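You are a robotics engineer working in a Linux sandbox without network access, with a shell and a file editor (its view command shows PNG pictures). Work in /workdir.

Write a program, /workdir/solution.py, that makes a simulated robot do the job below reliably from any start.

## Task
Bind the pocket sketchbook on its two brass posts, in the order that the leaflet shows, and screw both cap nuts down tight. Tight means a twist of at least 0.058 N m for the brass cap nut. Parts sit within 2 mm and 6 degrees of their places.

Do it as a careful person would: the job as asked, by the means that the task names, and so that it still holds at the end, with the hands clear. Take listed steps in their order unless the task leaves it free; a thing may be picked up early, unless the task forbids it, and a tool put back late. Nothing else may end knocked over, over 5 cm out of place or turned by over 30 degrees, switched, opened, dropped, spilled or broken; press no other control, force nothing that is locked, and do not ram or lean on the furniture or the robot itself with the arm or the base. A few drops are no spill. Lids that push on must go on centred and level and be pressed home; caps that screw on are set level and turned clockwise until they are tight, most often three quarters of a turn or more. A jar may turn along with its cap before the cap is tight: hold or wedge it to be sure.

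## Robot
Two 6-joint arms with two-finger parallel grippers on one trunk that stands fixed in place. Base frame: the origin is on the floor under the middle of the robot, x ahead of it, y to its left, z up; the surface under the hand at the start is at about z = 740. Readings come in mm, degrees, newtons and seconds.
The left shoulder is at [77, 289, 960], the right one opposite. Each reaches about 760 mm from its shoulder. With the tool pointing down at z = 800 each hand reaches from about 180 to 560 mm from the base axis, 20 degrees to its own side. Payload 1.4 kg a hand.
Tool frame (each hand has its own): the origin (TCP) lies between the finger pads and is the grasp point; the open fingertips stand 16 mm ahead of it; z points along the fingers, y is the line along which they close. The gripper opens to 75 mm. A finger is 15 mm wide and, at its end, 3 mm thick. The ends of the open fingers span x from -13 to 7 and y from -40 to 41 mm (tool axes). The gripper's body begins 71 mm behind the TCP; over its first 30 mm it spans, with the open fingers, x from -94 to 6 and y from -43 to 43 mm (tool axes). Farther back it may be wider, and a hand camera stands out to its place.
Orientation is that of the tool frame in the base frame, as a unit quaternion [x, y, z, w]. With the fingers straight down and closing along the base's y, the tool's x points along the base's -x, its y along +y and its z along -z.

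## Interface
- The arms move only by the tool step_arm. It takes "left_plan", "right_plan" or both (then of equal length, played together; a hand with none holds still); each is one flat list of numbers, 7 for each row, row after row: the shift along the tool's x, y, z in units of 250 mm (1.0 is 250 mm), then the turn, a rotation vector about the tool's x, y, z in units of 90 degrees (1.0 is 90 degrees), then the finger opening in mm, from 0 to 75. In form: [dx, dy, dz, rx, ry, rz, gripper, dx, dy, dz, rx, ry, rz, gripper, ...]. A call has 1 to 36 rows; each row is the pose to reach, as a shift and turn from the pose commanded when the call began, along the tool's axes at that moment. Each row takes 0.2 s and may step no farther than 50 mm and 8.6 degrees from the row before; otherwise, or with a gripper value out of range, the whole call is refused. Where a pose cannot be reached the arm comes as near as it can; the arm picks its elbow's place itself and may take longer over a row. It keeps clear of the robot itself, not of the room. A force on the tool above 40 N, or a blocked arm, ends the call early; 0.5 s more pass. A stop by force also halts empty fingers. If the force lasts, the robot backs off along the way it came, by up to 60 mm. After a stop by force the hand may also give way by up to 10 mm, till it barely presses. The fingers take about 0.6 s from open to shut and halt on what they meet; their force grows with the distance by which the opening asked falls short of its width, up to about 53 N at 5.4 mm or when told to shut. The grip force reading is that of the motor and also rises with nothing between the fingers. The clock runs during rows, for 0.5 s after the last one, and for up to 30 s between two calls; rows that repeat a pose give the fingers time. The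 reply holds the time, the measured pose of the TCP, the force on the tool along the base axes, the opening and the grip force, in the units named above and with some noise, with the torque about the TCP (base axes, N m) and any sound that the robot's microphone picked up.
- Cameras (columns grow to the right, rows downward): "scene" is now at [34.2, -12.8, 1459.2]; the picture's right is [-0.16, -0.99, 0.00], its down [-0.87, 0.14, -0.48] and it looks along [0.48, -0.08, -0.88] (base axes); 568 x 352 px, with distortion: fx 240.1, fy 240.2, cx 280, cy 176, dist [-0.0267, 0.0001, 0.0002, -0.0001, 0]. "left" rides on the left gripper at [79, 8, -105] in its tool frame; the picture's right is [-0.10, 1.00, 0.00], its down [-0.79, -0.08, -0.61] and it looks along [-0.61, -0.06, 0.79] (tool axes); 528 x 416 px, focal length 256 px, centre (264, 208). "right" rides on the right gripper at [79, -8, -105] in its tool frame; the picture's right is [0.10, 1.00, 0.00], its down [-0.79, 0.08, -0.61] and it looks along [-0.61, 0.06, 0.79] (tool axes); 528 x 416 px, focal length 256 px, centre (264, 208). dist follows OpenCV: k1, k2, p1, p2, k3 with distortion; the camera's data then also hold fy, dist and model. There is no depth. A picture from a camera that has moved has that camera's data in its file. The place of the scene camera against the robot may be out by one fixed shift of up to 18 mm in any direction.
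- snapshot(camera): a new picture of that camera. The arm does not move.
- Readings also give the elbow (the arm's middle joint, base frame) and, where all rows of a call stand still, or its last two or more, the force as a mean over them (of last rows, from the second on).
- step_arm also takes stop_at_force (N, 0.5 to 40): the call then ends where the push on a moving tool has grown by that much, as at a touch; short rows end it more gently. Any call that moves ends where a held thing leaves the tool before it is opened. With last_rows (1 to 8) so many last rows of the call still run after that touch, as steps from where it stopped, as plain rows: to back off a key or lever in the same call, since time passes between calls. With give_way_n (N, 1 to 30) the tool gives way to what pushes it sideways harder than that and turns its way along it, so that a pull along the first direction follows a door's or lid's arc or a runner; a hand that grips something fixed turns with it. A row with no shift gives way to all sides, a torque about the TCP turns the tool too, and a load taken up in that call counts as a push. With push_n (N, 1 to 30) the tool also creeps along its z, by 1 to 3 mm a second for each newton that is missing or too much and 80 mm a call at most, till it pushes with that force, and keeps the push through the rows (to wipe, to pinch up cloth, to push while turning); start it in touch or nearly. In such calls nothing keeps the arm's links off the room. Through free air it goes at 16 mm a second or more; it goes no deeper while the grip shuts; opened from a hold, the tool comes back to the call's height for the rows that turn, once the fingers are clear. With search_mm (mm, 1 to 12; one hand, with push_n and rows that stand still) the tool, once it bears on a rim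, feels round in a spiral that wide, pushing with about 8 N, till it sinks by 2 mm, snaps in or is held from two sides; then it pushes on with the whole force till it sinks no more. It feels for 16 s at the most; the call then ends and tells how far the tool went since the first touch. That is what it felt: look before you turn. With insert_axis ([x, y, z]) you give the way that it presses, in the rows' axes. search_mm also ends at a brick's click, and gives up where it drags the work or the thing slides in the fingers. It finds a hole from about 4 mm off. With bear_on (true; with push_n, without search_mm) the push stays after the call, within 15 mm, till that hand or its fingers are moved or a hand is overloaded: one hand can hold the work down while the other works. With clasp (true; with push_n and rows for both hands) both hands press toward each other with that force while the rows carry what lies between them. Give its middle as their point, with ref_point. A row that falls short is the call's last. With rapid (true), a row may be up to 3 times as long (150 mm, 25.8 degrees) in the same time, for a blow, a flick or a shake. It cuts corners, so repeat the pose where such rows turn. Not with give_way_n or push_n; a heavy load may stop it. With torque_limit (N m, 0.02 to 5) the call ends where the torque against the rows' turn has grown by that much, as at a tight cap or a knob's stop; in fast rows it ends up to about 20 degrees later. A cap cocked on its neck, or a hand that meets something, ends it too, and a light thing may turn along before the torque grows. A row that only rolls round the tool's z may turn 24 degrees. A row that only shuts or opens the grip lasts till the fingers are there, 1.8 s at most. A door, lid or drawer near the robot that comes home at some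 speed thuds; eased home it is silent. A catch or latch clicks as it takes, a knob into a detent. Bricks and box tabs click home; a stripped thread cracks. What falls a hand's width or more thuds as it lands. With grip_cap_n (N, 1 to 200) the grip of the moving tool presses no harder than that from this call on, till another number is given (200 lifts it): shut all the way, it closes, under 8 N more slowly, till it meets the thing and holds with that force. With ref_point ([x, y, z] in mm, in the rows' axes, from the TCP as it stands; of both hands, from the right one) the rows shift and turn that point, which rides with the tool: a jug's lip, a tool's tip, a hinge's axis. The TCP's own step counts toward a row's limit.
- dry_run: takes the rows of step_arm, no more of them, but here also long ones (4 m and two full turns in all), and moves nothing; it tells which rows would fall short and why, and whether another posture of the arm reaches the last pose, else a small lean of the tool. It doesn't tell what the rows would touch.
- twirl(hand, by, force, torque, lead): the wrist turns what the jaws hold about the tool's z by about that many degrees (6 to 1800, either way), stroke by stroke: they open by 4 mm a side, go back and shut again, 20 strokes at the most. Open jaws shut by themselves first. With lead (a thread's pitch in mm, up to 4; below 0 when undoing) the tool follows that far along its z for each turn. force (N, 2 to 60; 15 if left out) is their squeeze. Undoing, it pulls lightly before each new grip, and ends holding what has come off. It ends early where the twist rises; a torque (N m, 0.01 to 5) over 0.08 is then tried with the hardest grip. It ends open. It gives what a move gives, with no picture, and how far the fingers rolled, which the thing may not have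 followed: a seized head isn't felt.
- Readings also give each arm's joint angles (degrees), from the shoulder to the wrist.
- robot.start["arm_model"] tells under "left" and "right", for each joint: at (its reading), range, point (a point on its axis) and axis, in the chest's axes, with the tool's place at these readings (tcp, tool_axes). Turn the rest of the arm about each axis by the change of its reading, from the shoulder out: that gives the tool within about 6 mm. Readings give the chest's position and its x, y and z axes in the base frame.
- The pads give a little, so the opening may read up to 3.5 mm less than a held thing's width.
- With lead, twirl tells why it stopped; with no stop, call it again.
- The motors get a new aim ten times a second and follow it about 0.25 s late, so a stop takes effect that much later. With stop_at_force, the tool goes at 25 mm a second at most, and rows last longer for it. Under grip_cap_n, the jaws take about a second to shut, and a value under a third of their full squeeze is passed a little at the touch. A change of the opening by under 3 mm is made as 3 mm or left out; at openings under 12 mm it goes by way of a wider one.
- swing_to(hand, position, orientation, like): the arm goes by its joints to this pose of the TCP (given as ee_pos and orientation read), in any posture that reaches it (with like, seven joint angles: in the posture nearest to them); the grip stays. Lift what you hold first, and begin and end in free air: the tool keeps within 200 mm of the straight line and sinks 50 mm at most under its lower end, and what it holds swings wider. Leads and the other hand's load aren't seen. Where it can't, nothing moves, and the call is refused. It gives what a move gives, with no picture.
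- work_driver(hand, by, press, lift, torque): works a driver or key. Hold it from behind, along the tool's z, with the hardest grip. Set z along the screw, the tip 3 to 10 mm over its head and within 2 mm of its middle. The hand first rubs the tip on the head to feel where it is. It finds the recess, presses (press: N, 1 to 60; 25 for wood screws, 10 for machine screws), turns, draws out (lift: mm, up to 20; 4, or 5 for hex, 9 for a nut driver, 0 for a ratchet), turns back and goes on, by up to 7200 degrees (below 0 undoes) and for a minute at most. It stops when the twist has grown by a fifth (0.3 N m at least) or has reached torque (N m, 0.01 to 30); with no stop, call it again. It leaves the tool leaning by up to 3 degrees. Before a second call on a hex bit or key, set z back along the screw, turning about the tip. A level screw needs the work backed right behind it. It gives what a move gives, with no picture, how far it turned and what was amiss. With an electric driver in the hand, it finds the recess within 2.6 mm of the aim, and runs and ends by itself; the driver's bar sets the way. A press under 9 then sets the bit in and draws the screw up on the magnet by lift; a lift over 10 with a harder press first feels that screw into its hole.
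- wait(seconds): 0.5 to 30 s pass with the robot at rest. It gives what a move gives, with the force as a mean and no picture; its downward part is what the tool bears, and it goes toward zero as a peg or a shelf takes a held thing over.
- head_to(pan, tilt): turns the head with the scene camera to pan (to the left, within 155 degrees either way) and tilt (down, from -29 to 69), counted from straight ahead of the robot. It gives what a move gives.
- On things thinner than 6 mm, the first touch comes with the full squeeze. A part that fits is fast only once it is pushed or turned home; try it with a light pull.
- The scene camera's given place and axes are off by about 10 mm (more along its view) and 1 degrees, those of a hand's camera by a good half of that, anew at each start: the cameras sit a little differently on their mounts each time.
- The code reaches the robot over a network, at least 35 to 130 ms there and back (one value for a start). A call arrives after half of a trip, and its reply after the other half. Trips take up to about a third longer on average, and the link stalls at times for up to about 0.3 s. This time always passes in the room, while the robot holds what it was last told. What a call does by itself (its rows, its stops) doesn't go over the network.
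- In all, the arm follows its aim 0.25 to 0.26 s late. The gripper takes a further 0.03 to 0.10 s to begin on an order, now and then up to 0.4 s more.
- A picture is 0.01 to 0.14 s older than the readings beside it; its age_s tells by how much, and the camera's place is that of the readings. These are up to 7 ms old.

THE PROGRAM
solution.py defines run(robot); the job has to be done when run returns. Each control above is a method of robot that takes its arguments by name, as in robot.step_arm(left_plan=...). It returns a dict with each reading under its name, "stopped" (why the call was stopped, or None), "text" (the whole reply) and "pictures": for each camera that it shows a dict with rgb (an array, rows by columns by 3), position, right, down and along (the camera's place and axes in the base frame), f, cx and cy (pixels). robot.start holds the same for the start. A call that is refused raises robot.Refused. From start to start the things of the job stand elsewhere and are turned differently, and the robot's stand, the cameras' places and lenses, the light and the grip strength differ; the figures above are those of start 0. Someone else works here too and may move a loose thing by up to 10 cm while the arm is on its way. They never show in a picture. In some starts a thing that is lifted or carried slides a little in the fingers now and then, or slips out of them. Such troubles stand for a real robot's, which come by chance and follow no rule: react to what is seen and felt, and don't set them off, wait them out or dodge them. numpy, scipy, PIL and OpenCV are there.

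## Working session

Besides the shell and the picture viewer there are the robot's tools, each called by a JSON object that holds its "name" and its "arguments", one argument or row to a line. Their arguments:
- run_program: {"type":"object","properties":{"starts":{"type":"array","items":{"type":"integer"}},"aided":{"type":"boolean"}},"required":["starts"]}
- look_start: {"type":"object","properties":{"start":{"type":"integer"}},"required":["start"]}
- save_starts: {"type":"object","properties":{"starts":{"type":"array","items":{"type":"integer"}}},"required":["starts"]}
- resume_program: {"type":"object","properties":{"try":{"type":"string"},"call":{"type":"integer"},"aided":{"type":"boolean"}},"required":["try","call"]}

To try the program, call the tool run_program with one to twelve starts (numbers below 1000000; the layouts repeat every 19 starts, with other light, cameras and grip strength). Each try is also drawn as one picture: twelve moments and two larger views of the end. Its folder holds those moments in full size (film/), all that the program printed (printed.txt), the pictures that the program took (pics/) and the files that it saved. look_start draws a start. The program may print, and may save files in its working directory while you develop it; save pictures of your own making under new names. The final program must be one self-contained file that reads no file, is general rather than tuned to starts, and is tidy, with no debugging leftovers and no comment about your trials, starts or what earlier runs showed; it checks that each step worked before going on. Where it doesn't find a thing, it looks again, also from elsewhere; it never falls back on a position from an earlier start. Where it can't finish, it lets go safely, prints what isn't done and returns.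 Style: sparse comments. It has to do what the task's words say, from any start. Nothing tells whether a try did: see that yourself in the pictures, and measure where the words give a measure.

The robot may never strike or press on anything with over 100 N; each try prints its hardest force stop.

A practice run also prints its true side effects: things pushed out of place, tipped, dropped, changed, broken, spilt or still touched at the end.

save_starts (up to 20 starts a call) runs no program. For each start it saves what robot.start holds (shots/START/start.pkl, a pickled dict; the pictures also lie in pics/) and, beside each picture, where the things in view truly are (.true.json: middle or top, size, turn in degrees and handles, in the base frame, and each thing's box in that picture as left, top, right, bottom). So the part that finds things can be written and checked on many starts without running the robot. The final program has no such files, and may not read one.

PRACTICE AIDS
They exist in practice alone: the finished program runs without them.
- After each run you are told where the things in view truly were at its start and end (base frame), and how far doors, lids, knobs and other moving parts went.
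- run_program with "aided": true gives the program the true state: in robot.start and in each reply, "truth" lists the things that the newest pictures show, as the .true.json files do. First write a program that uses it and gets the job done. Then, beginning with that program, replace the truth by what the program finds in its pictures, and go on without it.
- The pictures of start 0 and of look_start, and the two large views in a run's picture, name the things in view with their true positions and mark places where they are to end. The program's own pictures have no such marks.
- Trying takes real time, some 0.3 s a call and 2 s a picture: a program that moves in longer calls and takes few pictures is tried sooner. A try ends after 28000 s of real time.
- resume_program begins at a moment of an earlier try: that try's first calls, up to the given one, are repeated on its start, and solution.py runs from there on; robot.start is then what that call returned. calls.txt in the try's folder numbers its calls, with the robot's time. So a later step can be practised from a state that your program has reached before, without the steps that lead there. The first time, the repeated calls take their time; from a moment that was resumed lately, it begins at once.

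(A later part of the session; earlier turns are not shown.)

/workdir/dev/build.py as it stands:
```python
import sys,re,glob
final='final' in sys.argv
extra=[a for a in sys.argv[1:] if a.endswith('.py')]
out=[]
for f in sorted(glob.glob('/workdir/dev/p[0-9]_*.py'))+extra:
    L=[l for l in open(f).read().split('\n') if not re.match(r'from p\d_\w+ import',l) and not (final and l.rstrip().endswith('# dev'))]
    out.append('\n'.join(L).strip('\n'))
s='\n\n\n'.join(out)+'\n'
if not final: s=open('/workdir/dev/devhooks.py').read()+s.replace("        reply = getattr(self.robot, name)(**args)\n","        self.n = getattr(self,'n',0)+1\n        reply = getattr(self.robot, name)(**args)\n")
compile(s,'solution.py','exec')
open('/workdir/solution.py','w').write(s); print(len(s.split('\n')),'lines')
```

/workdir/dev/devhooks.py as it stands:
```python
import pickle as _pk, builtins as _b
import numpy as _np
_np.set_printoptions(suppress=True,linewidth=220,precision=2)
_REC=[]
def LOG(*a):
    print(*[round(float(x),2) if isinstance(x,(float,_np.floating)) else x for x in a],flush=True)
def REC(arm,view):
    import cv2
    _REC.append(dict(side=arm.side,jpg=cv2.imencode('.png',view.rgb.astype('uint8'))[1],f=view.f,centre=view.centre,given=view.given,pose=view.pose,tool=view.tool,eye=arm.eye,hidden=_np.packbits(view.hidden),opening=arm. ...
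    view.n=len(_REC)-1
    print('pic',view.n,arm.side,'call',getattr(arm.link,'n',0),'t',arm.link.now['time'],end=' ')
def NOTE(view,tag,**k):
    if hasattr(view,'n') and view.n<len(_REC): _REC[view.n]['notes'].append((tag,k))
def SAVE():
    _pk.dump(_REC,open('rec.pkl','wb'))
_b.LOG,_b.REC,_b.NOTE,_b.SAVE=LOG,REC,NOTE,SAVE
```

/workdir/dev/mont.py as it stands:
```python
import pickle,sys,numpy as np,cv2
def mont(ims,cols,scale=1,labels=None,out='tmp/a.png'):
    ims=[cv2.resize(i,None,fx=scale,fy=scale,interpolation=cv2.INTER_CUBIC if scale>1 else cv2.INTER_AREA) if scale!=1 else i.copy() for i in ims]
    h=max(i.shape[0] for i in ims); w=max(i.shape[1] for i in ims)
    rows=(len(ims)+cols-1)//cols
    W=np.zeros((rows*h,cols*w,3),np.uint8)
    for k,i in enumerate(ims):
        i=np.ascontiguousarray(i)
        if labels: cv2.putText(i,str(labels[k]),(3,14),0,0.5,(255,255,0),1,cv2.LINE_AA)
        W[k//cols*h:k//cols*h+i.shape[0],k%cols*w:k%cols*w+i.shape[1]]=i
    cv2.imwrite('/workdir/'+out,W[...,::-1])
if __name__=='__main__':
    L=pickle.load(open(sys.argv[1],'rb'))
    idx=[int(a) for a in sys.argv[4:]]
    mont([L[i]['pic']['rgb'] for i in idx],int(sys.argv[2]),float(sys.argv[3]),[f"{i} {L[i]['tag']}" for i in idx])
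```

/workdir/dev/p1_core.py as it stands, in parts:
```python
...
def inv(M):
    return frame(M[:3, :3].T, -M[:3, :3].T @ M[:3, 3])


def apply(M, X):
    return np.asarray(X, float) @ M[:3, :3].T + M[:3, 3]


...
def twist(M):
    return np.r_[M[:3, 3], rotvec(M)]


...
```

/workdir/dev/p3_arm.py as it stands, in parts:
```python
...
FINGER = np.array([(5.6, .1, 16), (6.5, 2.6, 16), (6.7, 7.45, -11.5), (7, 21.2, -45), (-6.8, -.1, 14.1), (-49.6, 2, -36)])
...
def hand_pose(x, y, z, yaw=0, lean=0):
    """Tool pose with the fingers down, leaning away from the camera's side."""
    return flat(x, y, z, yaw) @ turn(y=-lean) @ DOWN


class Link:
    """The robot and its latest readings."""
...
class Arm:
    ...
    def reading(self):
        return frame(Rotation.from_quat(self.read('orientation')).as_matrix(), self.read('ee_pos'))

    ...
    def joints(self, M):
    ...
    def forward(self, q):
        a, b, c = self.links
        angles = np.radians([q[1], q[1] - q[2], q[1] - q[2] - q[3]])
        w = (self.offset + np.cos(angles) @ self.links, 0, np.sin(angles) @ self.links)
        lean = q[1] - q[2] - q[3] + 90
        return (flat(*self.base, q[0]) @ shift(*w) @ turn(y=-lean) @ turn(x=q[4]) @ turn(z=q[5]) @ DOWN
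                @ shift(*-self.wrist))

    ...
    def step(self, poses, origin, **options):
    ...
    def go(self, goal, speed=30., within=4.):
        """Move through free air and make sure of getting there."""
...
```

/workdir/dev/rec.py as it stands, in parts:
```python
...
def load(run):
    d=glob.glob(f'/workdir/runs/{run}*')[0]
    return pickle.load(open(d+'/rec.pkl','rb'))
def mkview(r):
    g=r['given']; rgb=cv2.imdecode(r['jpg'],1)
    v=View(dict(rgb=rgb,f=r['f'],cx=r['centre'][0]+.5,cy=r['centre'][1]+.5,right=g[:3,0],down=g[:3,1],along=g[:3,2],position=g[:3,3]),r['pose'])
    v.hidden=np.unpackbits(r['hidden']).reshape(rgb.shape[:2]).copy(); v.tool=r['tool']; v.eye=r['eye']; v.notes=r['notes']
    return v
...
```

```bash
cd /workdir; cat runs/007_start2/printed.txt | cut -c1-170 | head -120
```

```text
pic 0 left call 2 t 3.8 calibrate left 0.96 [ 3.81  6.75 -2.18 -0.16  0.02  0.21]
pic 1 right call 4 t 6.9 calibrate right 0.98 [ 6.28 -4.31 -1.03  0.05 -0.12  0.11]
pic 2 right call 6 t 10.1 see black page block 0.96 1.0 [ 1.63  5.18 -0.68  3.44 -1.28 -2.39]
  level right [-3.41  1.35] 0.14 had [0. 0. 0.]
pic 3 right call 11 t 14.3 see black page block 0.96 1.0 [-0.78 -1.92  0.58  0.33  0.01 -0.03]
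  level right [-0.33  0.01] -0.59 had [-3.23  1.4  -0.46]
down [ 2.23  0.13  1.56 -0.09 -0.1   0.1 ]
width 53.5 17.3
pic 4 right call 14 t 18.9 held 1.0 [-0.44 -0.09  0.17  0.27  0.31 -0.24]
pic 5 right call 16 t 20.5 held 0.96 [ 0.15 -0.01 -0.19 -0.04 -0.02  0.02]
pic 6 right call 20 t 27.0 held 1.0 [-0.03  0.01  0.06 -0.15 -0.09 -0.02]
book 0.59 [-9.95  8.83  3.9  -0.76  1.31 -2.69]
  level right [ 1.02 -1.11] -2.51 had [-3.21 -1.58 -1.11]
pic 7 right call 24 t 30.7 held 1.0 [ 0.02  0.   -0.03  0.04  0.05  0.02]
book 0.98 [ 5.77 -1.57  0.27  2.22 -0.73 -0.31]
  level right [-2.31  0.28] -0.86 had [-2.29 -2.6  -3.17]
pic 8 right call 27 t 32.7 held 0.99 [-0.03 -0.01  0.05 -0.04 -0.01 -0.01]
posts 0.98 [ 0.12  0.42  0.01 -0.03 -0.   -0.19]
track 1.0 79 [ 0.24 -0.94  0.05  0.04 -0.   -0.17] ERR [10.78 -0.15  5.78 -0.34  0.21 -0.01] [0.2, -0.1, 0.6]
pic 9 right call 29 t 34.1 held 1.0 [ 0.03  0.01 -0.04 -0.02 -0.06 -0.02]
track 1.0 81 [-1.31  1.5   0.61  0.02 -0.01  0.05] ERR [ 1.15 -2.14  4.08 -0.25  0.25  0.09] [1.5, 1.6, -1.4]
pic 10 right call 31 t 35.1 held 1.0 [ 0.09  0.06 -0.13 -0.   -0.08 -0.03]
track 1.0 79 [-0.03 -0.19 -0.03  0.01 -0.01  0.12] ERR [ 0.41  0.06  3.06  0.11 -0.3  -0.36] [1.7, 1.5, -0.1]
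pic 11 right call 33 t 36.4 held 0.99 [-0.04 -0.03  0.06  0.    0.04  0.01]
track 1.0 78 [-0.35  0.15 -0.24  0.   -0.   -0.  ] ERR [-0.69  0.3   3.37 -0.14 -0.08 -0.01] [-1.6, -1.2, -0.2]
pic 12 right call 35 t 37.4 held 1.0 [-0.04 -0.02  0.05 -0.    0.04  0.02]
track 1.0 74 [ 1.1  -1.14 -0.27  0.01 -0.   -0.18] ERR [-0.38  1.1   1.62 -0.02  0.14  0.06] [-1.7, -0.3, -1.3]
pic 13 right call 37 t 38.6 held 0.99 [-0.04 -0.03  0.07 -0.01  0.02  0.01]
track 1.0 73 [ 0.39 -0.98  0.81  0.03 -0.   -0.12] ERR [-1.53 -0.63  0.03 -0.37  0.32  0.16] [0.6, 1.0, -1.0]
pic 14 right call 39 t 39.9 held 1.0 [ 0.04  0.03 -0.06 -0.01 -0.04 -0.02]
track 1.0 78 [ 0.01  0.34 -0.08  0.01 -0.    0.06] ERR [ 0.1  -0.44  2.34 -0.16  0.17 -0.1 ] [-0.7, 0.6, -0.8]
pic 15 right call 41 t 41.3 held 1.0 [-0.04 -0.03  0.06  0.01  0.03  0.01]
track 1.0 74 [-1.34  1.25 -0.25 -0.   -0.    0.24] ERR [-0.64 -0.31 -0.15  0.03  0.21 -0.08] [0.7, -0.1, 0.1]
pic 16 right call 43 t 42.5 held 0.99 [ 0.11  0.07 -0.16  0.01 -0.09 -0.04]
track 1.0 80 [ 0.14  0.48  0.04 -0.01 -0.01  0.01] ERR [ 2.02  1.32  2.7   0.15 -0.27  0.27] [-1.0, -1.7, -0.5]
pic 17 right call 45 t 43.7 held 1.0 [-0.02 -0.01  0.02  0.01  0.05  0.02]
track 1.0 78 [ 0.23 -0.5  -0.42  0.   -0.   -0.02] ERR [ 1.21  0.55  1.01 -0.02 -0.23  0.22] [0.1, -0.5, 0.2]
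pic 18 right call 47 t 45.0 held 1.0 [-0.09 -0.05  0.13 -0.04  0.03  0.01]
track 1.0 72 [ 0.47 -1.64  0.27  0.01 -0.   -0.11] ERR [-0.89  0.25 -0.76 -0.18  0.38 -0.22] [-3.3, -3.8, 0.6]
pic 19 right call 49 t 46.2 held 1.0 [ 0.03  0.01 -0.05  0.05  0.03  0.01]
track 1.0 74 [ 0.09  0.21  0.49  0.02 -0.    0.03] ERR [-0.42  0.06 -0.26  0.19  0.37 -0.  ] [0.7, 1.0, -1.5]
pic 20 right call 51 t 47.8 held 0.99 [-0.07 -0.05  0.09  0.05  0.07  0.03]
track 1.0 71 [-1.68  1.39 -0.27 -0.01 -0.01  0.29] ERR [-0.09 -0.21 -4.56  0.07  0.14 -0.09] [-4.2, -4.7, -0.2]
pic 21 right call 53 t 49.1 held 0.99 [ 0.05  0.02 -0.08  0.01 -0.03 -0.01]
track 1.0 67 [-0.34  0.77 -0.49  0.   -0.01 -0.17] ERR [ 0.51  0.59 -9.21 -0.05  0.23  0.13] [-4.6, -3.7, -0.1]
pic 22 right call 55 t 51.5 held 0.95 [ 0.02  0.01 -0.03  0.04 -0.05 -0.01]
track 0.97 40 [ 1.08  0.01  0.    0.02 -0.   -0.4 ] ERR [  0.12   0.5  -32.55   0.31  -0.27   0.34] [-0.4, -0.8, 2.0]
pic 23 right call 57 t 52.5 held 0.95 [-0.02 -0.02  0.03 -0.01  0.03  0.  ]
track 0.97 40 [-0.11  0.45 -0.14 -0.   -0.   -0.03] ERR [  0.2    0.57 -32.4   -0.     0.14   0.3 ] [-1.0, -1.7, 3.4]
pic 24 right call 59 t 53.8 held 0.96 [ 0.06  0.03 -0.08  0.01 -0.04 -0.01]
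track 1.0 40 [ 0.62 -0.86 -0.14  0.   -0.   -0.17] ERR [  0.27   0.61 -32.64   0.01   0.13   0.27] [-1.4, -1.8, 5.0]
pic 25 right call 61 t 54.9 held 0.94 [ 0.01 -0.   -0.01 -0.04 -0.06 -0.02]
track 1.0 39 [ 0.3  -0.23 -0.19 -0.   -0.   -0.09] ERR [  0.23   0.59 -32.67   0.     0.04   0.13] [-0.7, -0.6, 5.9]
pic 26 right call 63 t 55.9 held 0.94 [ 0.01  0.02 -0.04  0.04  0.05  0.01]
track 0.97 39 [ 0.16  0.06 -0.19  0.   -0.   -0.13] ERR [  0.28   0.55 -32.81   0.33   0.21   0.19] [1.0, 2.2, 9.0]
pic 27 right call 65 t 56.9 held 0.96 [-0.02 -0.    0.04 -0.07 -0.05 -0.02]
track 0.97 39 [-0.4   0.52 -0.16 -0.01 -0.    0.13] ERR [  0.16   0.55 -32.64   0.18   0.07   0.2 ] [-0.4, -1.2, 9.3]
pic 28 right call 68 t 58.9 pic 29 right call 71 t 62.3 see black page block 0.93 0.83 [ 0.45  4.86  0.87  0.9  -0.07 -0.58]
  level right [-0.9  -0.09] -0.86 had [-3.64 -2.38 -3.55]
pic 30 left call 76 t 72.2 see orange divider 0.85 0.13 [ 1.72  1.89 -1.78  1.9  -1.05 -1.44]
  level left [-2.03  0.76] 1.28 had [0. 0. 0.]
pic 31 left call 79 t 74.5 see orange divider 0.91 0.03 [-0.07  1.71  0.87  0.17  0.11  0.15]
  level left [-0.16 -0.13] -0.8 had [-1.94  0.77  1.01]
down [ 0.98  0.23  0.44 -0.39 -0.13  0.15]
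width 53.5 16.6
pic 32 left call 82 t 79.1 held 0.89 [-0.72  1.45 -0.33  0.66 -0.14 -0.5 ]
pic 33 left call 84 t 80.9 held 0.89 [ 0.27  0.04 -0.25  0.01 -0.16 -0.05]
pic 34 left call 88 t 86.5 held 0.96 [-0.19  0.02  0.32 -0.12  0.17  0.08]
book 0.36 [ -1.44 -14.82   1.24   4.03  -0.38   3.46]
  level left [-4.02 -0.43] -2.77 had [-1.23  1.69  0.79]
pic 35 left call 93 t 91.1 held 0.89 [-0.07 -0.03  0.08  0.03  0.13 -0.02]
book 0.61 [-0.8   2.52 -0.44 -1.61  1.11 -1.92]
  level left [ 1.81 -0.75] 1.23 had [-4.69  1.42 -1.96]
pic 36 left call 95 t 92.1 held 0.89 [ 0.05 -0.02 -0.05  0.12 -0.09  0.02]
posts 0.37 [-0.27 -0.27  0.    0.    0.   -1.95]
track 0.84 85 [1.12 0.5  0.1  0.02 0.   1.48] ERR [11.39 -0.85  6.71  0.45 -0.24 -1.4 ] [-0.1, -1.0, -0.9]
pic 37 left call 97 t 93.8 held 0.95 [ 0.02  0.01 -0.01 -0.02 -0.06  0.01]
track 0.8 79 [ 1.99 -0.88 -0.51 -0.04  0.03  0.7 ] ERR [-0.96 -0.74  5.64  0.09 -0.4  -0.7 ] [2.1, -1.5, -1.8]
pic 38 left call 99 t 94.8 held 0.94 [-0.01  0.02  0.01 -0.14  0.06 -0.02]
track 0.99 77 [ 1.44  0.86 -0.35 -0.04  0.02  0.71] ERR [-2.3   0.17  6.17  0.26 -0.01 -0.82] [-0.4, 1.4, 0.3]
pic 39 left call 101 t 95.8 held 0.95 [ 0.    0.01 -0.01 -0.06  0.02  0.01]
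track 0.97 79 [ 0.35  0.43  0.13 -0.02  0.03  0.05] ERR [ 0.7  -0.26  4.55  0.62 -0.04 -0.22] [-1.4, 2.0, 0.4]
pic 40 left call 103 t 96.9 held 0.94 [-0.03 -0.01  0.03  0.1  -0.01 -0.  ]
track 0.97 79 [-0.12 -0.34 -0.   -0.01  0.03 -0.04] ERR [ 1.97 -1.25  3.19  0.28 -0.3   0.06] [1.2, -1.0, 0.7]
pic 41 left call 105 t 97.9 held 0.94 [ 0.03  0.01 -0.05 -0.05 -0.02 -0.  ]
track 0.97 77 [-1.77 -0.56  0.12 -0.01  0.02 -0.17] ERR [ 0.87  0.06  2.12  0.14 -0.28  0.38] [1.2, -0.8, 0.5]
pic 42 left call 107 t 98.9 held 0.94 [-0.01 -0.02  0.01  0.01  0.02  0.02]
track 0.96 77 [-0.37  0.   -0.03 -0.02  0.02 -0.09] ERR [ 0.66  0.06  2.02  0.12 -0.15  0.27] [0.1, -0.7, -0.5]
pic 43 left call 109 t 100.0 held 0.95 [ 0.01  0.01  0.   -0.01  0.02  0.  ]
track 0.96 75 [-0.27 -0.01  0.21 -0.03  0.01 -0.13] ERR [-0.93  1.78  2.84  1.02  0.36  0.16] [-1.2, 1.0, 0.3]
pic 44 left call 111 t 101.0 held 0.93 [ 0.02  0.   -0.04  0.   -0.06 -0.01]
track 0.97 76 [ 0.6  -0.2   0.11 -0.02  0.02  0.01] ERR [-0.23  0.32  1.61  0.47 -0.1  -0.01] [1.5, -1.9, -1.0]
pic 45 left call 113 t 102.1 held 0.91 [-0.02 -0.01  0.02  0.08  0.02  0.  ]
track 0.96 74 [ 0.84  0.46 -0.1  -0.03  0.02  0.26] ERR [-0.59  0.2   1.7   0.5   0.06 -0.06] [0.2, 0.7, -0.6]
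pic 46 left call 115 t 103.2 held 0.94 [ 0.02  0.   -0.02 -0.09  0.03 -0.  ]
track 0.96 74 [ 0.48  0.09  0.05 -0.02  0.02  0.02] ERR [-0.6   0.2   1.67  0.31 -0.04 -0.12] [1.6, -1.9, -0.3]
pic 47 left call 117 t 104.2 held 0.93 [-0.01  0.   -0.    0.07 -0.03 -0.  ]
track 0.96 76 [ 0.33  0.46 -0.35 -0.02  0.02  0.09] ERR [-0.43  0.14  1.98  0.52  0.02 -0.03] [-1.7, 1.6, 0.4]
pic 48 left call 119 t 105.4 held 0.96 [ 0.04  0.01  1.49 -0.25  2.24  0.02]
track 0.99 76 [-0.25 -0.33 -0.05 -0.02  0.02  0.05] ERR [-0.44  0.4   1.18  0.17  2.18 -0.01] [0.8, -0.9, 2.7]
pic 49 left call 121 t 107.1 held 0.96 [ 0.08  0.06  1.61 -0.22  2.56 -0.07]
track 0.94 62 [-0.1  -0.21  0.55 -0.04  0.01  0.5 ] ERR [ -0.83   0.79 -10.82  -0.11   2.53  -0.5 ] [0.1, -0.8, 0.7]
pic 50 left call 123 t 109.0 held 0.95 [-0.1   0.    0.12 -0.03  0.05 -0.09]
track 0.77 44 [-0.21 -0.44 -0.02 -0.04  0.    0.49] ERR [ -1.     0.67 -22.59   0.24   0.46  -1.11] [1.8, -1.8, 5.8]
pic 51 left call 125 t 110.0 held 0.94 [-0.02 -0.01  0.01  0.04 -0.   -0.  ]
track 0.81 43 [ 0.26 -0.1  -0.18 -0.02 -0.    0.26] ERR [ -0.96   0.48 -22.87   0.32   0.29  -0.96] [-2.7, 2.1, 6.9]
pic 52 left call 127 t 111.2 held 0.96 [ 0.    0.    0.02 -0.02 -0.02  0.03]
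track 0.74 42 [ 1.75  0.03 -0.14  0.03 -0.   -0.44] ERR [ -1.44   0.4  -23.27  -0.11   0.07   0.3 ] [-1.0, 0.2, 8.9]
pic 53 left call 129 t 112.5 held 0.95 [-0.07 -0.02  0.05  0.04  0.04 -0.01]
track 0.69 42 [ 0.54 -0.39  0.03 -0.02  0.    0.3 ] ERR [ -1.34   0.37 -23.13   0.17   0.18   0.05] [-3.1, 1.8, 9.8]
pic 54 left call 131 t 113.7 held 0.93 [ 0.04  0.01 -0.03 -0.04 -0.03 -0.01]
track 0.74 42 [-0.23 -0.53 -0.23 -0.   -0.    0.  ] ERR [ -1.1    0.41 -23.55   0.06   0.1    0.01] [-5.8, 4.6, 10.6]
pic 55 left call 133 t 115.0 held 0.95 [ 0.02  0.02 -0.02 -0.07  0.02 -0.02]
track 0.62 42 [ 1.38 -1.09  0.38  0.03  0.   -0.5 ] ERR [ -1.2    0.31 -23.58   0.39   0.36   0.43] [-3.8, 1.7, 12.4]
pic 56 left call 136 t 116.9 pic 57 left call 139 t 120.3 see orange divider 0.46 0.2 [ 2.33 -1.65 -2.99 -5.27 -0.66 -3.91]
Traceback (most recent call last):
```

```bash
cd /workdir; python3 dev/rec.py 007_start2 4 1.5 140,50,400,270 5 6 7 8 12 14 16 18 40 44 50 57
```

```text
(no output)
```

View /workdir/tmp/a.png

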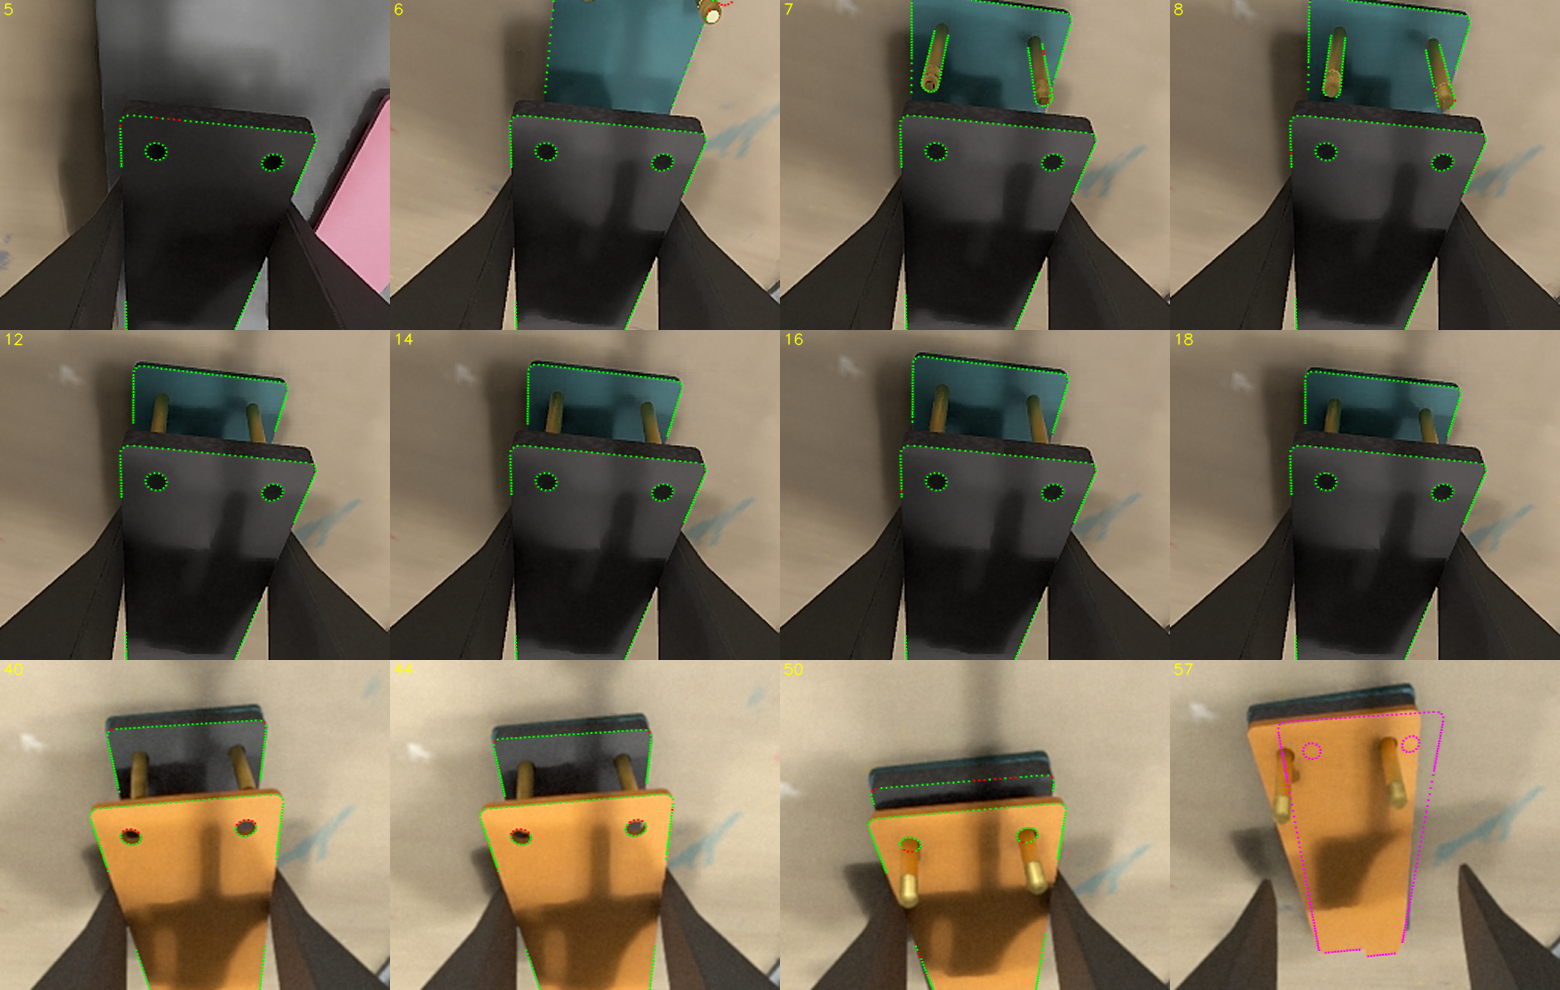

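```bash
cd /workdir; python3 dev/rec.py 007_start2 3 1 6 30 34 35 36 56; python3 - <<'E'
import sys; sys.path.insert(0,'dev')
from rec import *
R=load('007_start2')
for i in (4,5,21,22,27,33,47,49,50,55):
    v=mkview(R[i]); n=dict(v.notes)
    H=v.eye@n['held']['M']; T=inv(H)
    print(i,R[i]['opening'],'tool in plate',T[:3,3],'lean',np.degrees(np.arcsin(T[0,2])),'tips',apply(T,FINGER[[0,4]])[:,[0,2]].ravel())
    if 'top' in n: print('    tips over top',apply(inv(v.eye@n['top']['M']),FINGER[[0,4]])[:,2], 'plate over top',twist(inv(n['top']['M'])@n['held']['M']))
E
```

```text
4 53.5 tool in plate [26.7  -0.05  0.67] lean 11.807590374828589 tips [ 24.49 -16.13  36.24 -11.74]
5 53.5 tool in plate [26.55 -0.05  0.85] lean 11.787760799851116 tips [ 24.33 -15.95  36.08 -11.56]
21 53.5 tool in plate [26.56 -0.04  0.8 ] lean 11.747199875561474 tips [ 24.33 -16.01  36.09 -11.62]
    tips over top [23.68 28.01] plate over top [ 0.39  0.14 39.79 -0.01  0.24  0.32]
22 53.5 tool in plate [26.54 -0.05  0.8 ] lean 11.692928253603398 tips [ 24.3  -16.    36.06 -11.63]
    tips over top [0.56 4.99] plate over top [-0.    0.07 16.45  0.34 -0.27  0.53]
27 53.5 tool in plate [26.49 -0.06  0.83] lean 11.631393864289146 tips [ 24.23 -15.97  36.   -11.61]
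    tips over top [0.35 4.7 ] plate over top [ 0.04  0.12 16.35  0.22  0.07  0.39]
33 53.5 tool in plate [28.86  0.14  8.31] lean 11.71085556628 tips [26.62 -8.5  38.38 -4.12]
47 53.5 tool in plate [28.99  0.1   8.12] lean 11.89255486119786 tips [26.81 -8.69 38.55 -4.27]
    tips over top [29.28 33.69] plate over top [-0.17  0.4  37.98  0.52  0.03  1.92]
49 53.5 tool in plate [28.29 -0.    7.42] lean 16.692100627556368 tips [27.52 -9.51 38.85 -4.13]
    tips over top [14.46 19.34] plate over top [-0.59  1.04 25.18 -0.16  2.52  1.45]
50 53.5 tool in plate [28.38  0.04  7.33] lean 16.743593924176 tips [27.63 -9.6  38.95 -4.21]
    tips over top [3.59 8.89] plate over top [-0.76  0.91 13.41  0.23  0.46  0.84]
55 53.5 tool in plate [28.4   0.03  7.31] lean 16.744288145351796 tips [27.65 -9.62 38.97 -4.23]
    tips over top [2.63 7.95] plate over top [-0.94  0.54 12.42  0.38  0.36  2.38]
```

View /workdir/tmp/a.png

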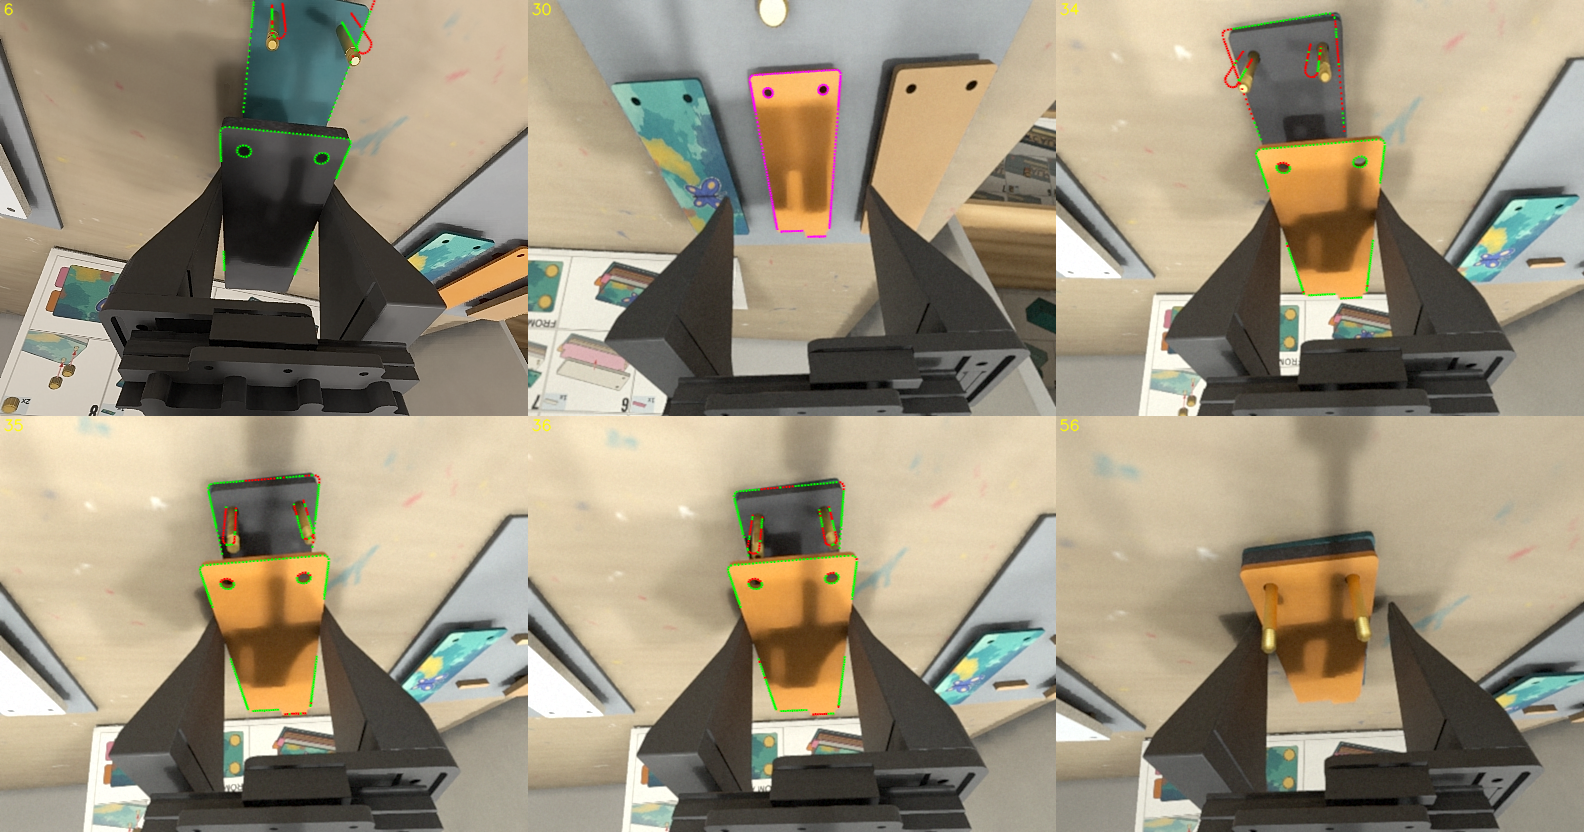

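```bash
cd /workdir; cat > dev/x_fric.py <<'E'
def run(robot):
    import pickle
    link=Link(robot); a=Arm(link,'right'); L=[]
    rng=np.random.default_rng(0)
    a.go(hand_pose(360,-30,860,14,12))
    q=a.joints(a.reading())+a.slack
    cur=[a.forward(q)]
    def do(tag,qs):
        P=[a.forward(x) for x in qs]
        a.step(P,cur[0]); cur[0]=P[-1]
        r=a.joints(a.reading()); L.append((tag,qs[-1].copy(),r,link.now['time']))
        LOG(tag,qs[-1]-q,'slack',qs[-1]-r)
    for s in (1,-1):
        do('big',[q+s*2]*2)
        for k in range(3): do('wait',[q+s*2]*(2+6*k))
    for s in (1,-1,1,-1):
        for k in range(-5,6): do('stair',[q+s*k*.2]*2)
    F=np.array([.2,.45,.35,.3,.25,.2])
    for amp,n,rep in ((2,8,2),(1.5,8,2),(3,16,1),(1.5,16,1)):
        for k in range(6):
            g=q+rng.normal(0,.5,6)
            do(f'dith{amp},{n},{rep}',[g+F*amp*(1-i/n)*(-1)**i for i in range(n) for _ in range(rep)]+[g]*2)
    pickle.dump(L,open('fric.pkl','wb'))
E
python3 dev/build.py dev/x_fric.py
```

```text
665 lines
```

{"name": "run_program", "arguments": {
  "starts": [2]
}}

```text
start 2: the program crashed; ended at 11 s after 7 calls; force stops 0; side effects: none; picture: runs/008_start2/film.png
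truly, at the start (base frame, mm): sketchbook back middle [397.0, 15.0, 762.0], turned 14.0 degrees; black page block middle [481.0, -365.0, 759.0], turned 0.0 degrees; orange divider middle [481.0, 310.0, 756.0], turned 9.0 degrees; kraft page block middle [462.0, 393.0, 759.0], turned 9.0 degrees; pink divider middle [486.0, -280.0, 756.0], turned 0.0 degrees; white page block middle [484.0, -195.0, 759.0], turned 180.0 degrees; painted cover middle [491.0, 226.0, 757.0], turned 9.0 degrees; brass cap nut middle [370.0, 283.0, 752.0], turned 169.0 degrees; brass cap nut middle [352.0, -369.0, 752.0], turned -145.0 degrees; pages board middle [452.0, -280.0, 747.0], turned -90.0 degrees; cover board middle [448.0, 305.0, 747.0], turned -81.0 degrees
truly, at the end (base frame, mm): sketchbook back middle [397.0, 15.0, 762.0], turned 14.0 degrees; black page block middle [481.0, -365.0, 759.0], turned 0.0 degrees; orange divider middle [481.0, 310.0, 756.0], turned 9.0 degrees; kraft page block middle [462.0, 393.0, 759.0], turned 9.0 degrees; pink divider middle [486.0, -280.0, 756.0], turned 0.0 degrees; white page block middle [484.0, -195.0, 759.0], turned 180.0 degrees; painted cover middle [491.0, 226.0, 757.0], turned 9.0 degrees; brass cap nut middle [370.0, 283.0, 752.0], turned 169.0 degrees; pages board middle [452.0, -280.0, 747.0], turned -90.0 degrees; cover board middle [448.0, 305.0, 747.0], turned -81.0 degrees; binding leaflet middle [743.0, 38.0, 873.0], turned -88.0 degrees
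big [2. 2. 2. 2. 2. 2.] slack [ 0.52  0.18 -0.12  0.7   0.38  0.15]
wait [2. 2. 2. 2. 2. 2.] slack [ 0.45  0.14 -0.23  0.8   0.55  0.2 ]
wait [2. 2. 2. 2. 2. 2.] slack [ 0.45  0.14 -0.23  0.8   0.55  0.2 ]
wait [2. 2. 2. 2. 2. 2.] slack [ 0.44  0.12 -0.25  0.8   0.55  0.21]
Traceback (most recent call last):
  File "solution.py", line 655, in run
    do('big',[q+s*2]*2)
    ~~^^^^^^^^^^^^^^^^^
  File "solution.py", line 651, in do
    a.step(P,cur[0]); cur[0]=P[-1]
    ~~~~~~^^^^^^^^^^
  File "solution.py", line 598, in step
    reply = self.link.call('step_arm', **{f'{self.side}_plan': [float(v) for v in plan]}, **options)
  File "solution.py", line 466, in call
    reply = getattr(self.robot, name)(**args)
Refused: row 1 steps farther than a row can; nothing moved
```

```bash
cd /workdir; cat runs/008_start2/printed.txt | sed 's/\[[^]]*\] slack//' | cut -c1-100
```

```text
big  [ 0.52  0.18 -0.12  0.7   0.38  0.15]
wait  [ 0.45  0.14 -0.23  0.8   0.55  0.2 ]
wait  [ 0.45  0.14 -0.23  0.8   0.55  0.2 ]
wait  [ 0.44  0.12 -0.25  0.8   0.55  0.21]
Traceback (most recent call last):
  File "solution.py", line 655, in run
    do('big',[q+s*2]*2)
    ~~^^^^^^^^^^^^^^^^^
  File "solution.py", line 651, in do
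    a.step(P,cur[0]); cur[0]=P[-1]
    ~~~~~~^^^^^^^^^^
  File "solution.py", line 598, in step
    reply = self.link.call('step_arm', **{f'{self.side}_plan': [float(v) for v in plan]}, **options)
  File "solution.py", line 466, in call
    reply = getattr(self.robot, name)(**args)
Refused: row 1 steps farther than a row can; nothing moved
```

```bash
cd /workdir; sed -i "s/do('big',\[q+s\*2\]\*2)/do('zero',[q]*2); do('big',[q+s*.7,q+s*1.4,q+s*2,q+s*2])/" dev/x_fric.py; python3 dev/build.py dev/x_fric.py
```

```text
665 lines
```

{"name": "run_program", "arguments": {
  "starts": [2]
}}

```text
start 2: the program ran to its end; ended at 160 s after 80 calls; force stops 0; side effects: none; picture: runs/009_start2/film.png
truly, at the start (base frame, mm): sketchbook back middle [397.0, 15.0, 762.0], turned 14.0 degrees; black page block middle [481.0, -365.0, 759.0], turned 0.0 degrees; orange divider middle [481.0, 310.0, 756.0], turned 9.0 degrees; kraft page block middle [462.0, 393.0, 759.0], turned 9.0 degrees; pink divider middle [486.0, -280.0, 756.0], turned 0.0 degrees; white page block middle [484.0, -195.0, 759.0], turned 180.0 degrees; painted cover middle [491.0, 226.0, 757.0], turned 9.0 degrees; brass cap nut middle [370.0, 283.0, 752.0], turned 169.0 degrees; brass cap nut middle [352.0, -369.0, 752.0], turned -145.0 degrees; pages board middle [452.0, -280.0, 747.0], turned -90.0 degrees; cover board middle [448.0, 305.0, 747.0], turned -81.0 degrees
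truly, at the end (base frame, mm): sketchbook back middle [397.0, 15.0, 762.0], turned 14.0 degrees; black page block middle [481.0, -365.0, 759.0], turned 0.0 degrees; orange divider middle [481.0, 310.0, 756.0], turned 9.0 degrees; kraft page block middle [462.0, 393.0, 759.0], turned 9.0 degrees; pink divider middle [486.0, -280.0, 756.0], turned 0.0 degrees; white page block middle [484.0, -195.0, 759.0], turned 180.0 degrees; painted cover middle [491.0, 226.0, 757.0], turned 9.0 degrees; brass cap nut middle [370.0, 283.0, 752.0], turned 169.0 degrees; pages board middle [452.0, -280.0, 747.0], turned -90.0 degrees; cover board middle [448.0, 305.0, 747.0], turned -81.0 degrees; binding leaflet middle [743.0, 38.0, 873.0], turned -88.0 degrees
08 -0.78 -0.64  0.09 -0.55 -0.4 ]
stair [-1. -1. -1. -1. -1. -1.] slack [-0.24 -0.41 -0.21  0.08 -0.28 -0.36]
dith2,8,2 [ 0.06 -0.07  0.32  0.05 -0.27  0.18] slack [ 0.04 -0.24 -0.07 -0.02  0.05 -0.22]
  HALT right hand out of reach, approached as far as the arm can row 5 (row 5: the arm would meet the other arm; short by 5.0 mm and 1.0 degrees)
dith2,8,2 [ 0.65  0.47 -0.35 -0.63 -0.31  0.02] slack [ 0.18  0.06 -0.04  0.11 -0.08 -0.04]
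dith2,8,2 [-1.16 -0.11 -0.62 -0.37 -0.27 -0.16] slack [ 0.08 -0.38 -0.5   0.22 -0.21 -0.37]
dith2,8,2 [ 0.21  0.52 -0.06  0.68 -0.33  0.18] slack [-0.07 -0.21 -0.11 -0.09 -0.09  0.03]
dith2,8,2 [ 0.45  0.05 -0.37 -0.46 -0.23  0.11] slack [-0.   -0.26 -0.31 -0.   -0.08 -0.39]
dith2,8,2 [-0.5  -0.1  -0.08  0.27  0.11  0.18] slack [ 0.07 -0.23 -0.24 -0.05 -0.11 -0.31]
dith1.5,8,2 [-0.33 -0.06  0.39  0.75 -0.63  0.76] slack [ 0.08 -0.38 -0.08 -0.09 -0.08 -0.29]
dith1.5,8,2 [ 0.67  0.39  0.13 -0.16  0.73  0.98] slack [-0.01 -0.28 -0.22 -0.06  0.   -0.09]
dith1.5,8,2 [ 0.9   0.66  0.18 -0.6  -0.    0.33] slack [ 0.07 -0.14  0.02 -0.09 -0.16 -0.34]
dith1.5,8,2 [-0.64  0.2   0.21  0.35 -0.59 -0.33] slack [ 0.06 -0.05 -0.15 -0.04 -0.17 -0.3 ]
dith1.5,8,2 [-0.22 -0.58  0.87 -0.25  0.16 -0.13] slack [ 0.05 -0.07  0.01 -0.12 -0.16 -0.25]
dith1.5,8,2 [ 0.79  0.66  0.32 -1.1   0.03  0.34] slack [-0.01 -0.26  0.19 -0.26 -0.2  -0.16]
dith3,16,1 [ 0.5  -0.31  0.91 -0.66 -0.33  0.47] slack [-0.13 -0.34 -0.33 -0.13 -0.25 -0.33]
dith3,16,1 [ 0.02  1.    0.09 -0.32 -0.19 -0.55] slack [ 0.08 -0.16  0.21 -0.31 -0.1  -0.18]
dith3,16,1 [-0.64  0.32  0.29  0.65 -0.38  0.84] slack [ 0.   -0.31 -0.12 -0.02 -0.05 -0.21]
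dith3,16,1 [-0.14  0.79 -0.22 -0.37  0.12  0.52] slack [-0.07 -0.04  0.19 -0.2  -0.01 -0.28]
dith3,16,1 [ 0.08 -0.29 -0.67 -0.7   0.25  0.49] slack [ 0.12 -0.17  0.2  -0.38 -0.23 -0.31]
dith3,16,1 [-0.08 -0.54  0.44 -0.64 -0.36  0.31] slack [ 0.16 -0.27 -0.03 -0.21 -0.23 -0.22]
dith1.5,16,1 [-1.13  0.19 -0.29  0.05 -0.04  0.1 ] slack [-0.06  0.05  0.5  -0.43 -0.02 -0.12]
dith1.5,16,1 [ 0.35 -0.38  0.71  0.36  0.42  0.58] slack [-0.07 -0.33 -0.08 -0.08 -0.06 -0.22]
dith1.5,16,1 [ 0.39  0.42  0.04 -0.71 -0.07 -0.38] slack [-0.02 -0.21 -0.08 -0.25 -0.14 -0.2 ]
dith1.5,16,1 [-0.71  0.13 -0.28 -0.51 -0.52  0.13] slack [-0.02 -0.4  -0.23 -0.02 -0.19 -0.14]
dith1.5,16,1 [ 0.18  0.66 -0.01  0.52  0.7   0.58] slack [-0.02 -0.18  0.17 -0.4   0.02 -0.16]
dith1.5,16,1 [-1.18  0.61  0.17  0.21  0.19  0.19] slack [-0.05 -0.25 -0.21 -0.14 -0.16 -0.05]
```

```bash
cd /workdir; cat runs/009_start2/printed.txt | sed -E 's/\[ *([-0-9.]+) [^]]*\] slack/\1/' | cut -c1-100
```

```text
zero 0. [-0.12  0.4   0.01  0.11  0.13  0.17]
big 2. [0.36 0.16 0.07 0.46 0.19 0.1 ]
wait 2. [0.37 0.13 0.02 0.47 0.19 0.09]
wait 2. [0.36 0.11 0.   0.48 0.19 0.1 ]
wait 2. [0.38 0.19 0.12 0.34 0.12 0.11]
zero 0. [-0.28 -0.48 -0.03 -0.39 -0.38 -0.34]
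big -2. [-0.23 -0.53 -0.08 -0.42 -0.34 -0.32]
wait -2. [-0.22 -0.52 -0.05 -0.43 -0.35 -0.33]
wait -2. [-0.24 -0.58 -0.17 -0.29 -0.28 -0.32]
wait -2. [-0.23 -0.57 -0.13 -0.32 -0.28 -0.33]
stair -1. [0.09 0.19 0.4  0.01 0.39 0.06]
stair -0.8 [ 0.02  0.37  0.58 -0.33  0.38  0.12]
stair -0.6 [ 0.32  0.08  0.36 -0.31 -0.1   0.07]
stair -0.4 [-0.01  0.35  0.37 -0.    0.34  0.21]
stair -0.2 [ 0.13  0.4   0.44 -0.45  0.22  0.08]
stair 0. [ 0.12  0.24  0.37 -0.06  0.22  0.25]
stair 0.2 [-0.04  0.12  0.19  0.04  0.45  0.12]
stair 0.4 [0.17 0.14 0.17 0.09 0.1  0.27]
stair 0.6 [0.07 0.02 0.14 0.21 0.3  0.18]
stair 0.8 [0.18 0.18 0.32 0.01 0.23 0.16]
stair 1. [ 0.12  0.3   0.5  -0.29  0.25 -0.02]
stair 1. [ 0.12  0.3   0.5  -0.29  0.25 -0.02]
stair 0.8 [ 0.2   0.11  0.24 -0.34 -0.07 -0.27]
stair 0.6 [-0.04 -0.01  0.25 -0.5  -0.11 -0.22]
stair 0.4 [-0.08 -0.24  0.   -0.16 -0.27 -0.49]
stair 0.2 [-0.22 -0.44 -0.18 -0.27 -0.2  -0.21]
stair 0. [-0.11 -0.42 -0.01 -0.33 -0.24 -0.39]
stair -0.2 [-0.16 -0.36  0.05 -0.31 -0.13 -0.21]
stair -0.4 [-0.15 -0.4   0.12 -0.52 -0.28 -0.4 ]
stair -0.6 [-0.17 -0.42  0.03 -0.36 -0.27 -0.25]
stair -0.8 [-0.16 -0.41  0.08 -0.4  -0.35 -0.34]
stair -1. [-0.24 -0.49 -0.1  -0.3  -0.24 -0.22]
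stair -1. [-0.23 -0.48 -0.09 -0.31 -0.23 -0.13]
stair -0.8 [-0.02 -0.37 -0.01  0.01 -0.14 -0.05]
stair -0.6 [ 0.16 -0.07  0.13 -0.01 -0.23 -0.11]
stair -0.4 [ 0.16  0.11  0.19  0.04 -0.04  0.07]
stair -0.2 [ 0.15 -0.06 -0.02  0.11  0.03  0.03]
stair 0. [0.16 0.17 0.33 0.08 0.18 0.2 ]
stair 0.2 [ 0.35  0.31  0.52 -0.15  0.08  0.01]
stair 0.4 [ 0.3   0.07  0.06  0.06 -0.02 -0.2 ]
stair 0.6 [0.31 0.23 0.27 0.2  0.2  0.08]
stair 0.8 [ 0.2   0.15  0.23 -0.02  0.15  0.05]
stair 1. [ 0.04  0.03 -0.02  0.11  0.24  0.05]
stair 1. [ 0.08 -0.03 -0.07  0.    0.16  0.02]
stair 0.8 [ 0.07 -0.12  0.16 -0.35 -0.08 -0.15]
stair 0.6 [-0.19 -0.2   0.18 -0.43  0.03 -0.2 ]
stair 0.4 [-0.19 -0.29  0.09  0.05 -0.16 -0.41]
stair 0.2 [-0.03 -0.43 -0.11 -0.19 -0.42 -0.26]
stair 0. [-0.14 -0.55 -0.3  -0.01 -0.26 -0.38]
stair -0.2 [-0.16 -0.59 -0.24 -0.18 -0.22 -0.21]
stair -0.4 [-0.11 -0.51 -0.17 -0.01 -0.34 -0.34]
stair -0.6 [-0.16 -0.71 -0.44  0.13 -0.32 -0.15]
stair -0.8 [-0.08 -0.78 -0.64  0.09 -0.55 -0.4 ]
stair -1. [-0.24 -0.41 -0.21  0.08 -0.28 -0.36]
dith2,8,2 0.06 [ 0.04 -0.24 -0.07 -0.02  0.05 -0.22]
  HALT right hand out of reach, approached as far as the arm can row 5 (row 5: the arm would meet th
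dith2,8,2 0.65 [ 0.18  0.06 -0.04  0.11 -0.08 -0.04]
dith2,8,2 -1.16 [ 0.08 -0.38 -0.5   0.22 -0.21 -0.37]
dith2,8,2 0.21 [-0.07 -0.21 -0.11 -0.09 -0.09  0.03]
dith2,8,2 0.45 [-0.   -0.26 -0.31 -0.   -0.08 -0.39]
dith2,8,2 -0.5 [ 0.07 -0.23 -0.24 -0.05 -0.11 -0.31]
dith1.5,8,2 -0.33 [ 0.08 -0.38 -0.08 -0.09 -0.08 -0.29]
dith1.5,8,2 0.67 [-0.01 -0.28 -0.22 -0.06  0.   -0.09]
dith1.5,8,2 0.9 [ 0.07 -0.14  0.02 -0.09 -0.16 -0.34]
dith1.5,8,2 -0.64 [ 0.06 -0.05 -0.15 -0.04 -0.17 -0.3 ]
dith1.5,8,2 -0.22 [ 0.05 -0.07  0.01 -0.12 -0.16 -0.25]
dith1.5,8,2 0.79 [-0.01 -0.26  0.19 -0.26 -0.2  -0.16]
dith3,16,1 0.5 [-0.13 -0.34 -0.33 -0.13 -0.25 -0.33]
dith3,16,1 0.02 [ 0.08 -0.16  0.21 -0.31 -0.1  -0.18]
dith3,16,1 -0.64 [ 0.   -0.31 -0.12 -0.02 -0.05 -0.21]
dith3,16,1 -0.14 [-0.07 -0.04  0.19 -0.2  -0.01 -0.28]
dith3,16,1 0.08 [ 0.12 -0.17  0.2  -0.38 -0.23 -0.31]
dith3,16,1 -0.08 [ 0.16 -0.27 -0.03 -0.21 -0.23 -0.22]
dith1.5,16,1 -1.13 [-0.06  0.05  0.5  -0.43 -0.02 -0.12]
dith1.5,16,1 0.35 [-0.07 -0.33 -0.08 -0.08 -0.06 -0.22]
dith1.5,16,1 0.39 [-0.02 -0.21 -0.08 -0.25 -0.14 -0.2 ]
dith1.5,16,1 -0.71 [-0.02 -0.4  -0.23 -0.02 -0.19 -0.14]
dith1.5,16,1 0.18 [-0.02 -0.18  0.17 -0.4   0.02 -0.16]
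dith1.5,16,1 -1.18 [-0.05 -0.25 -0.21 -0.14 -0.16 -0.05]
```

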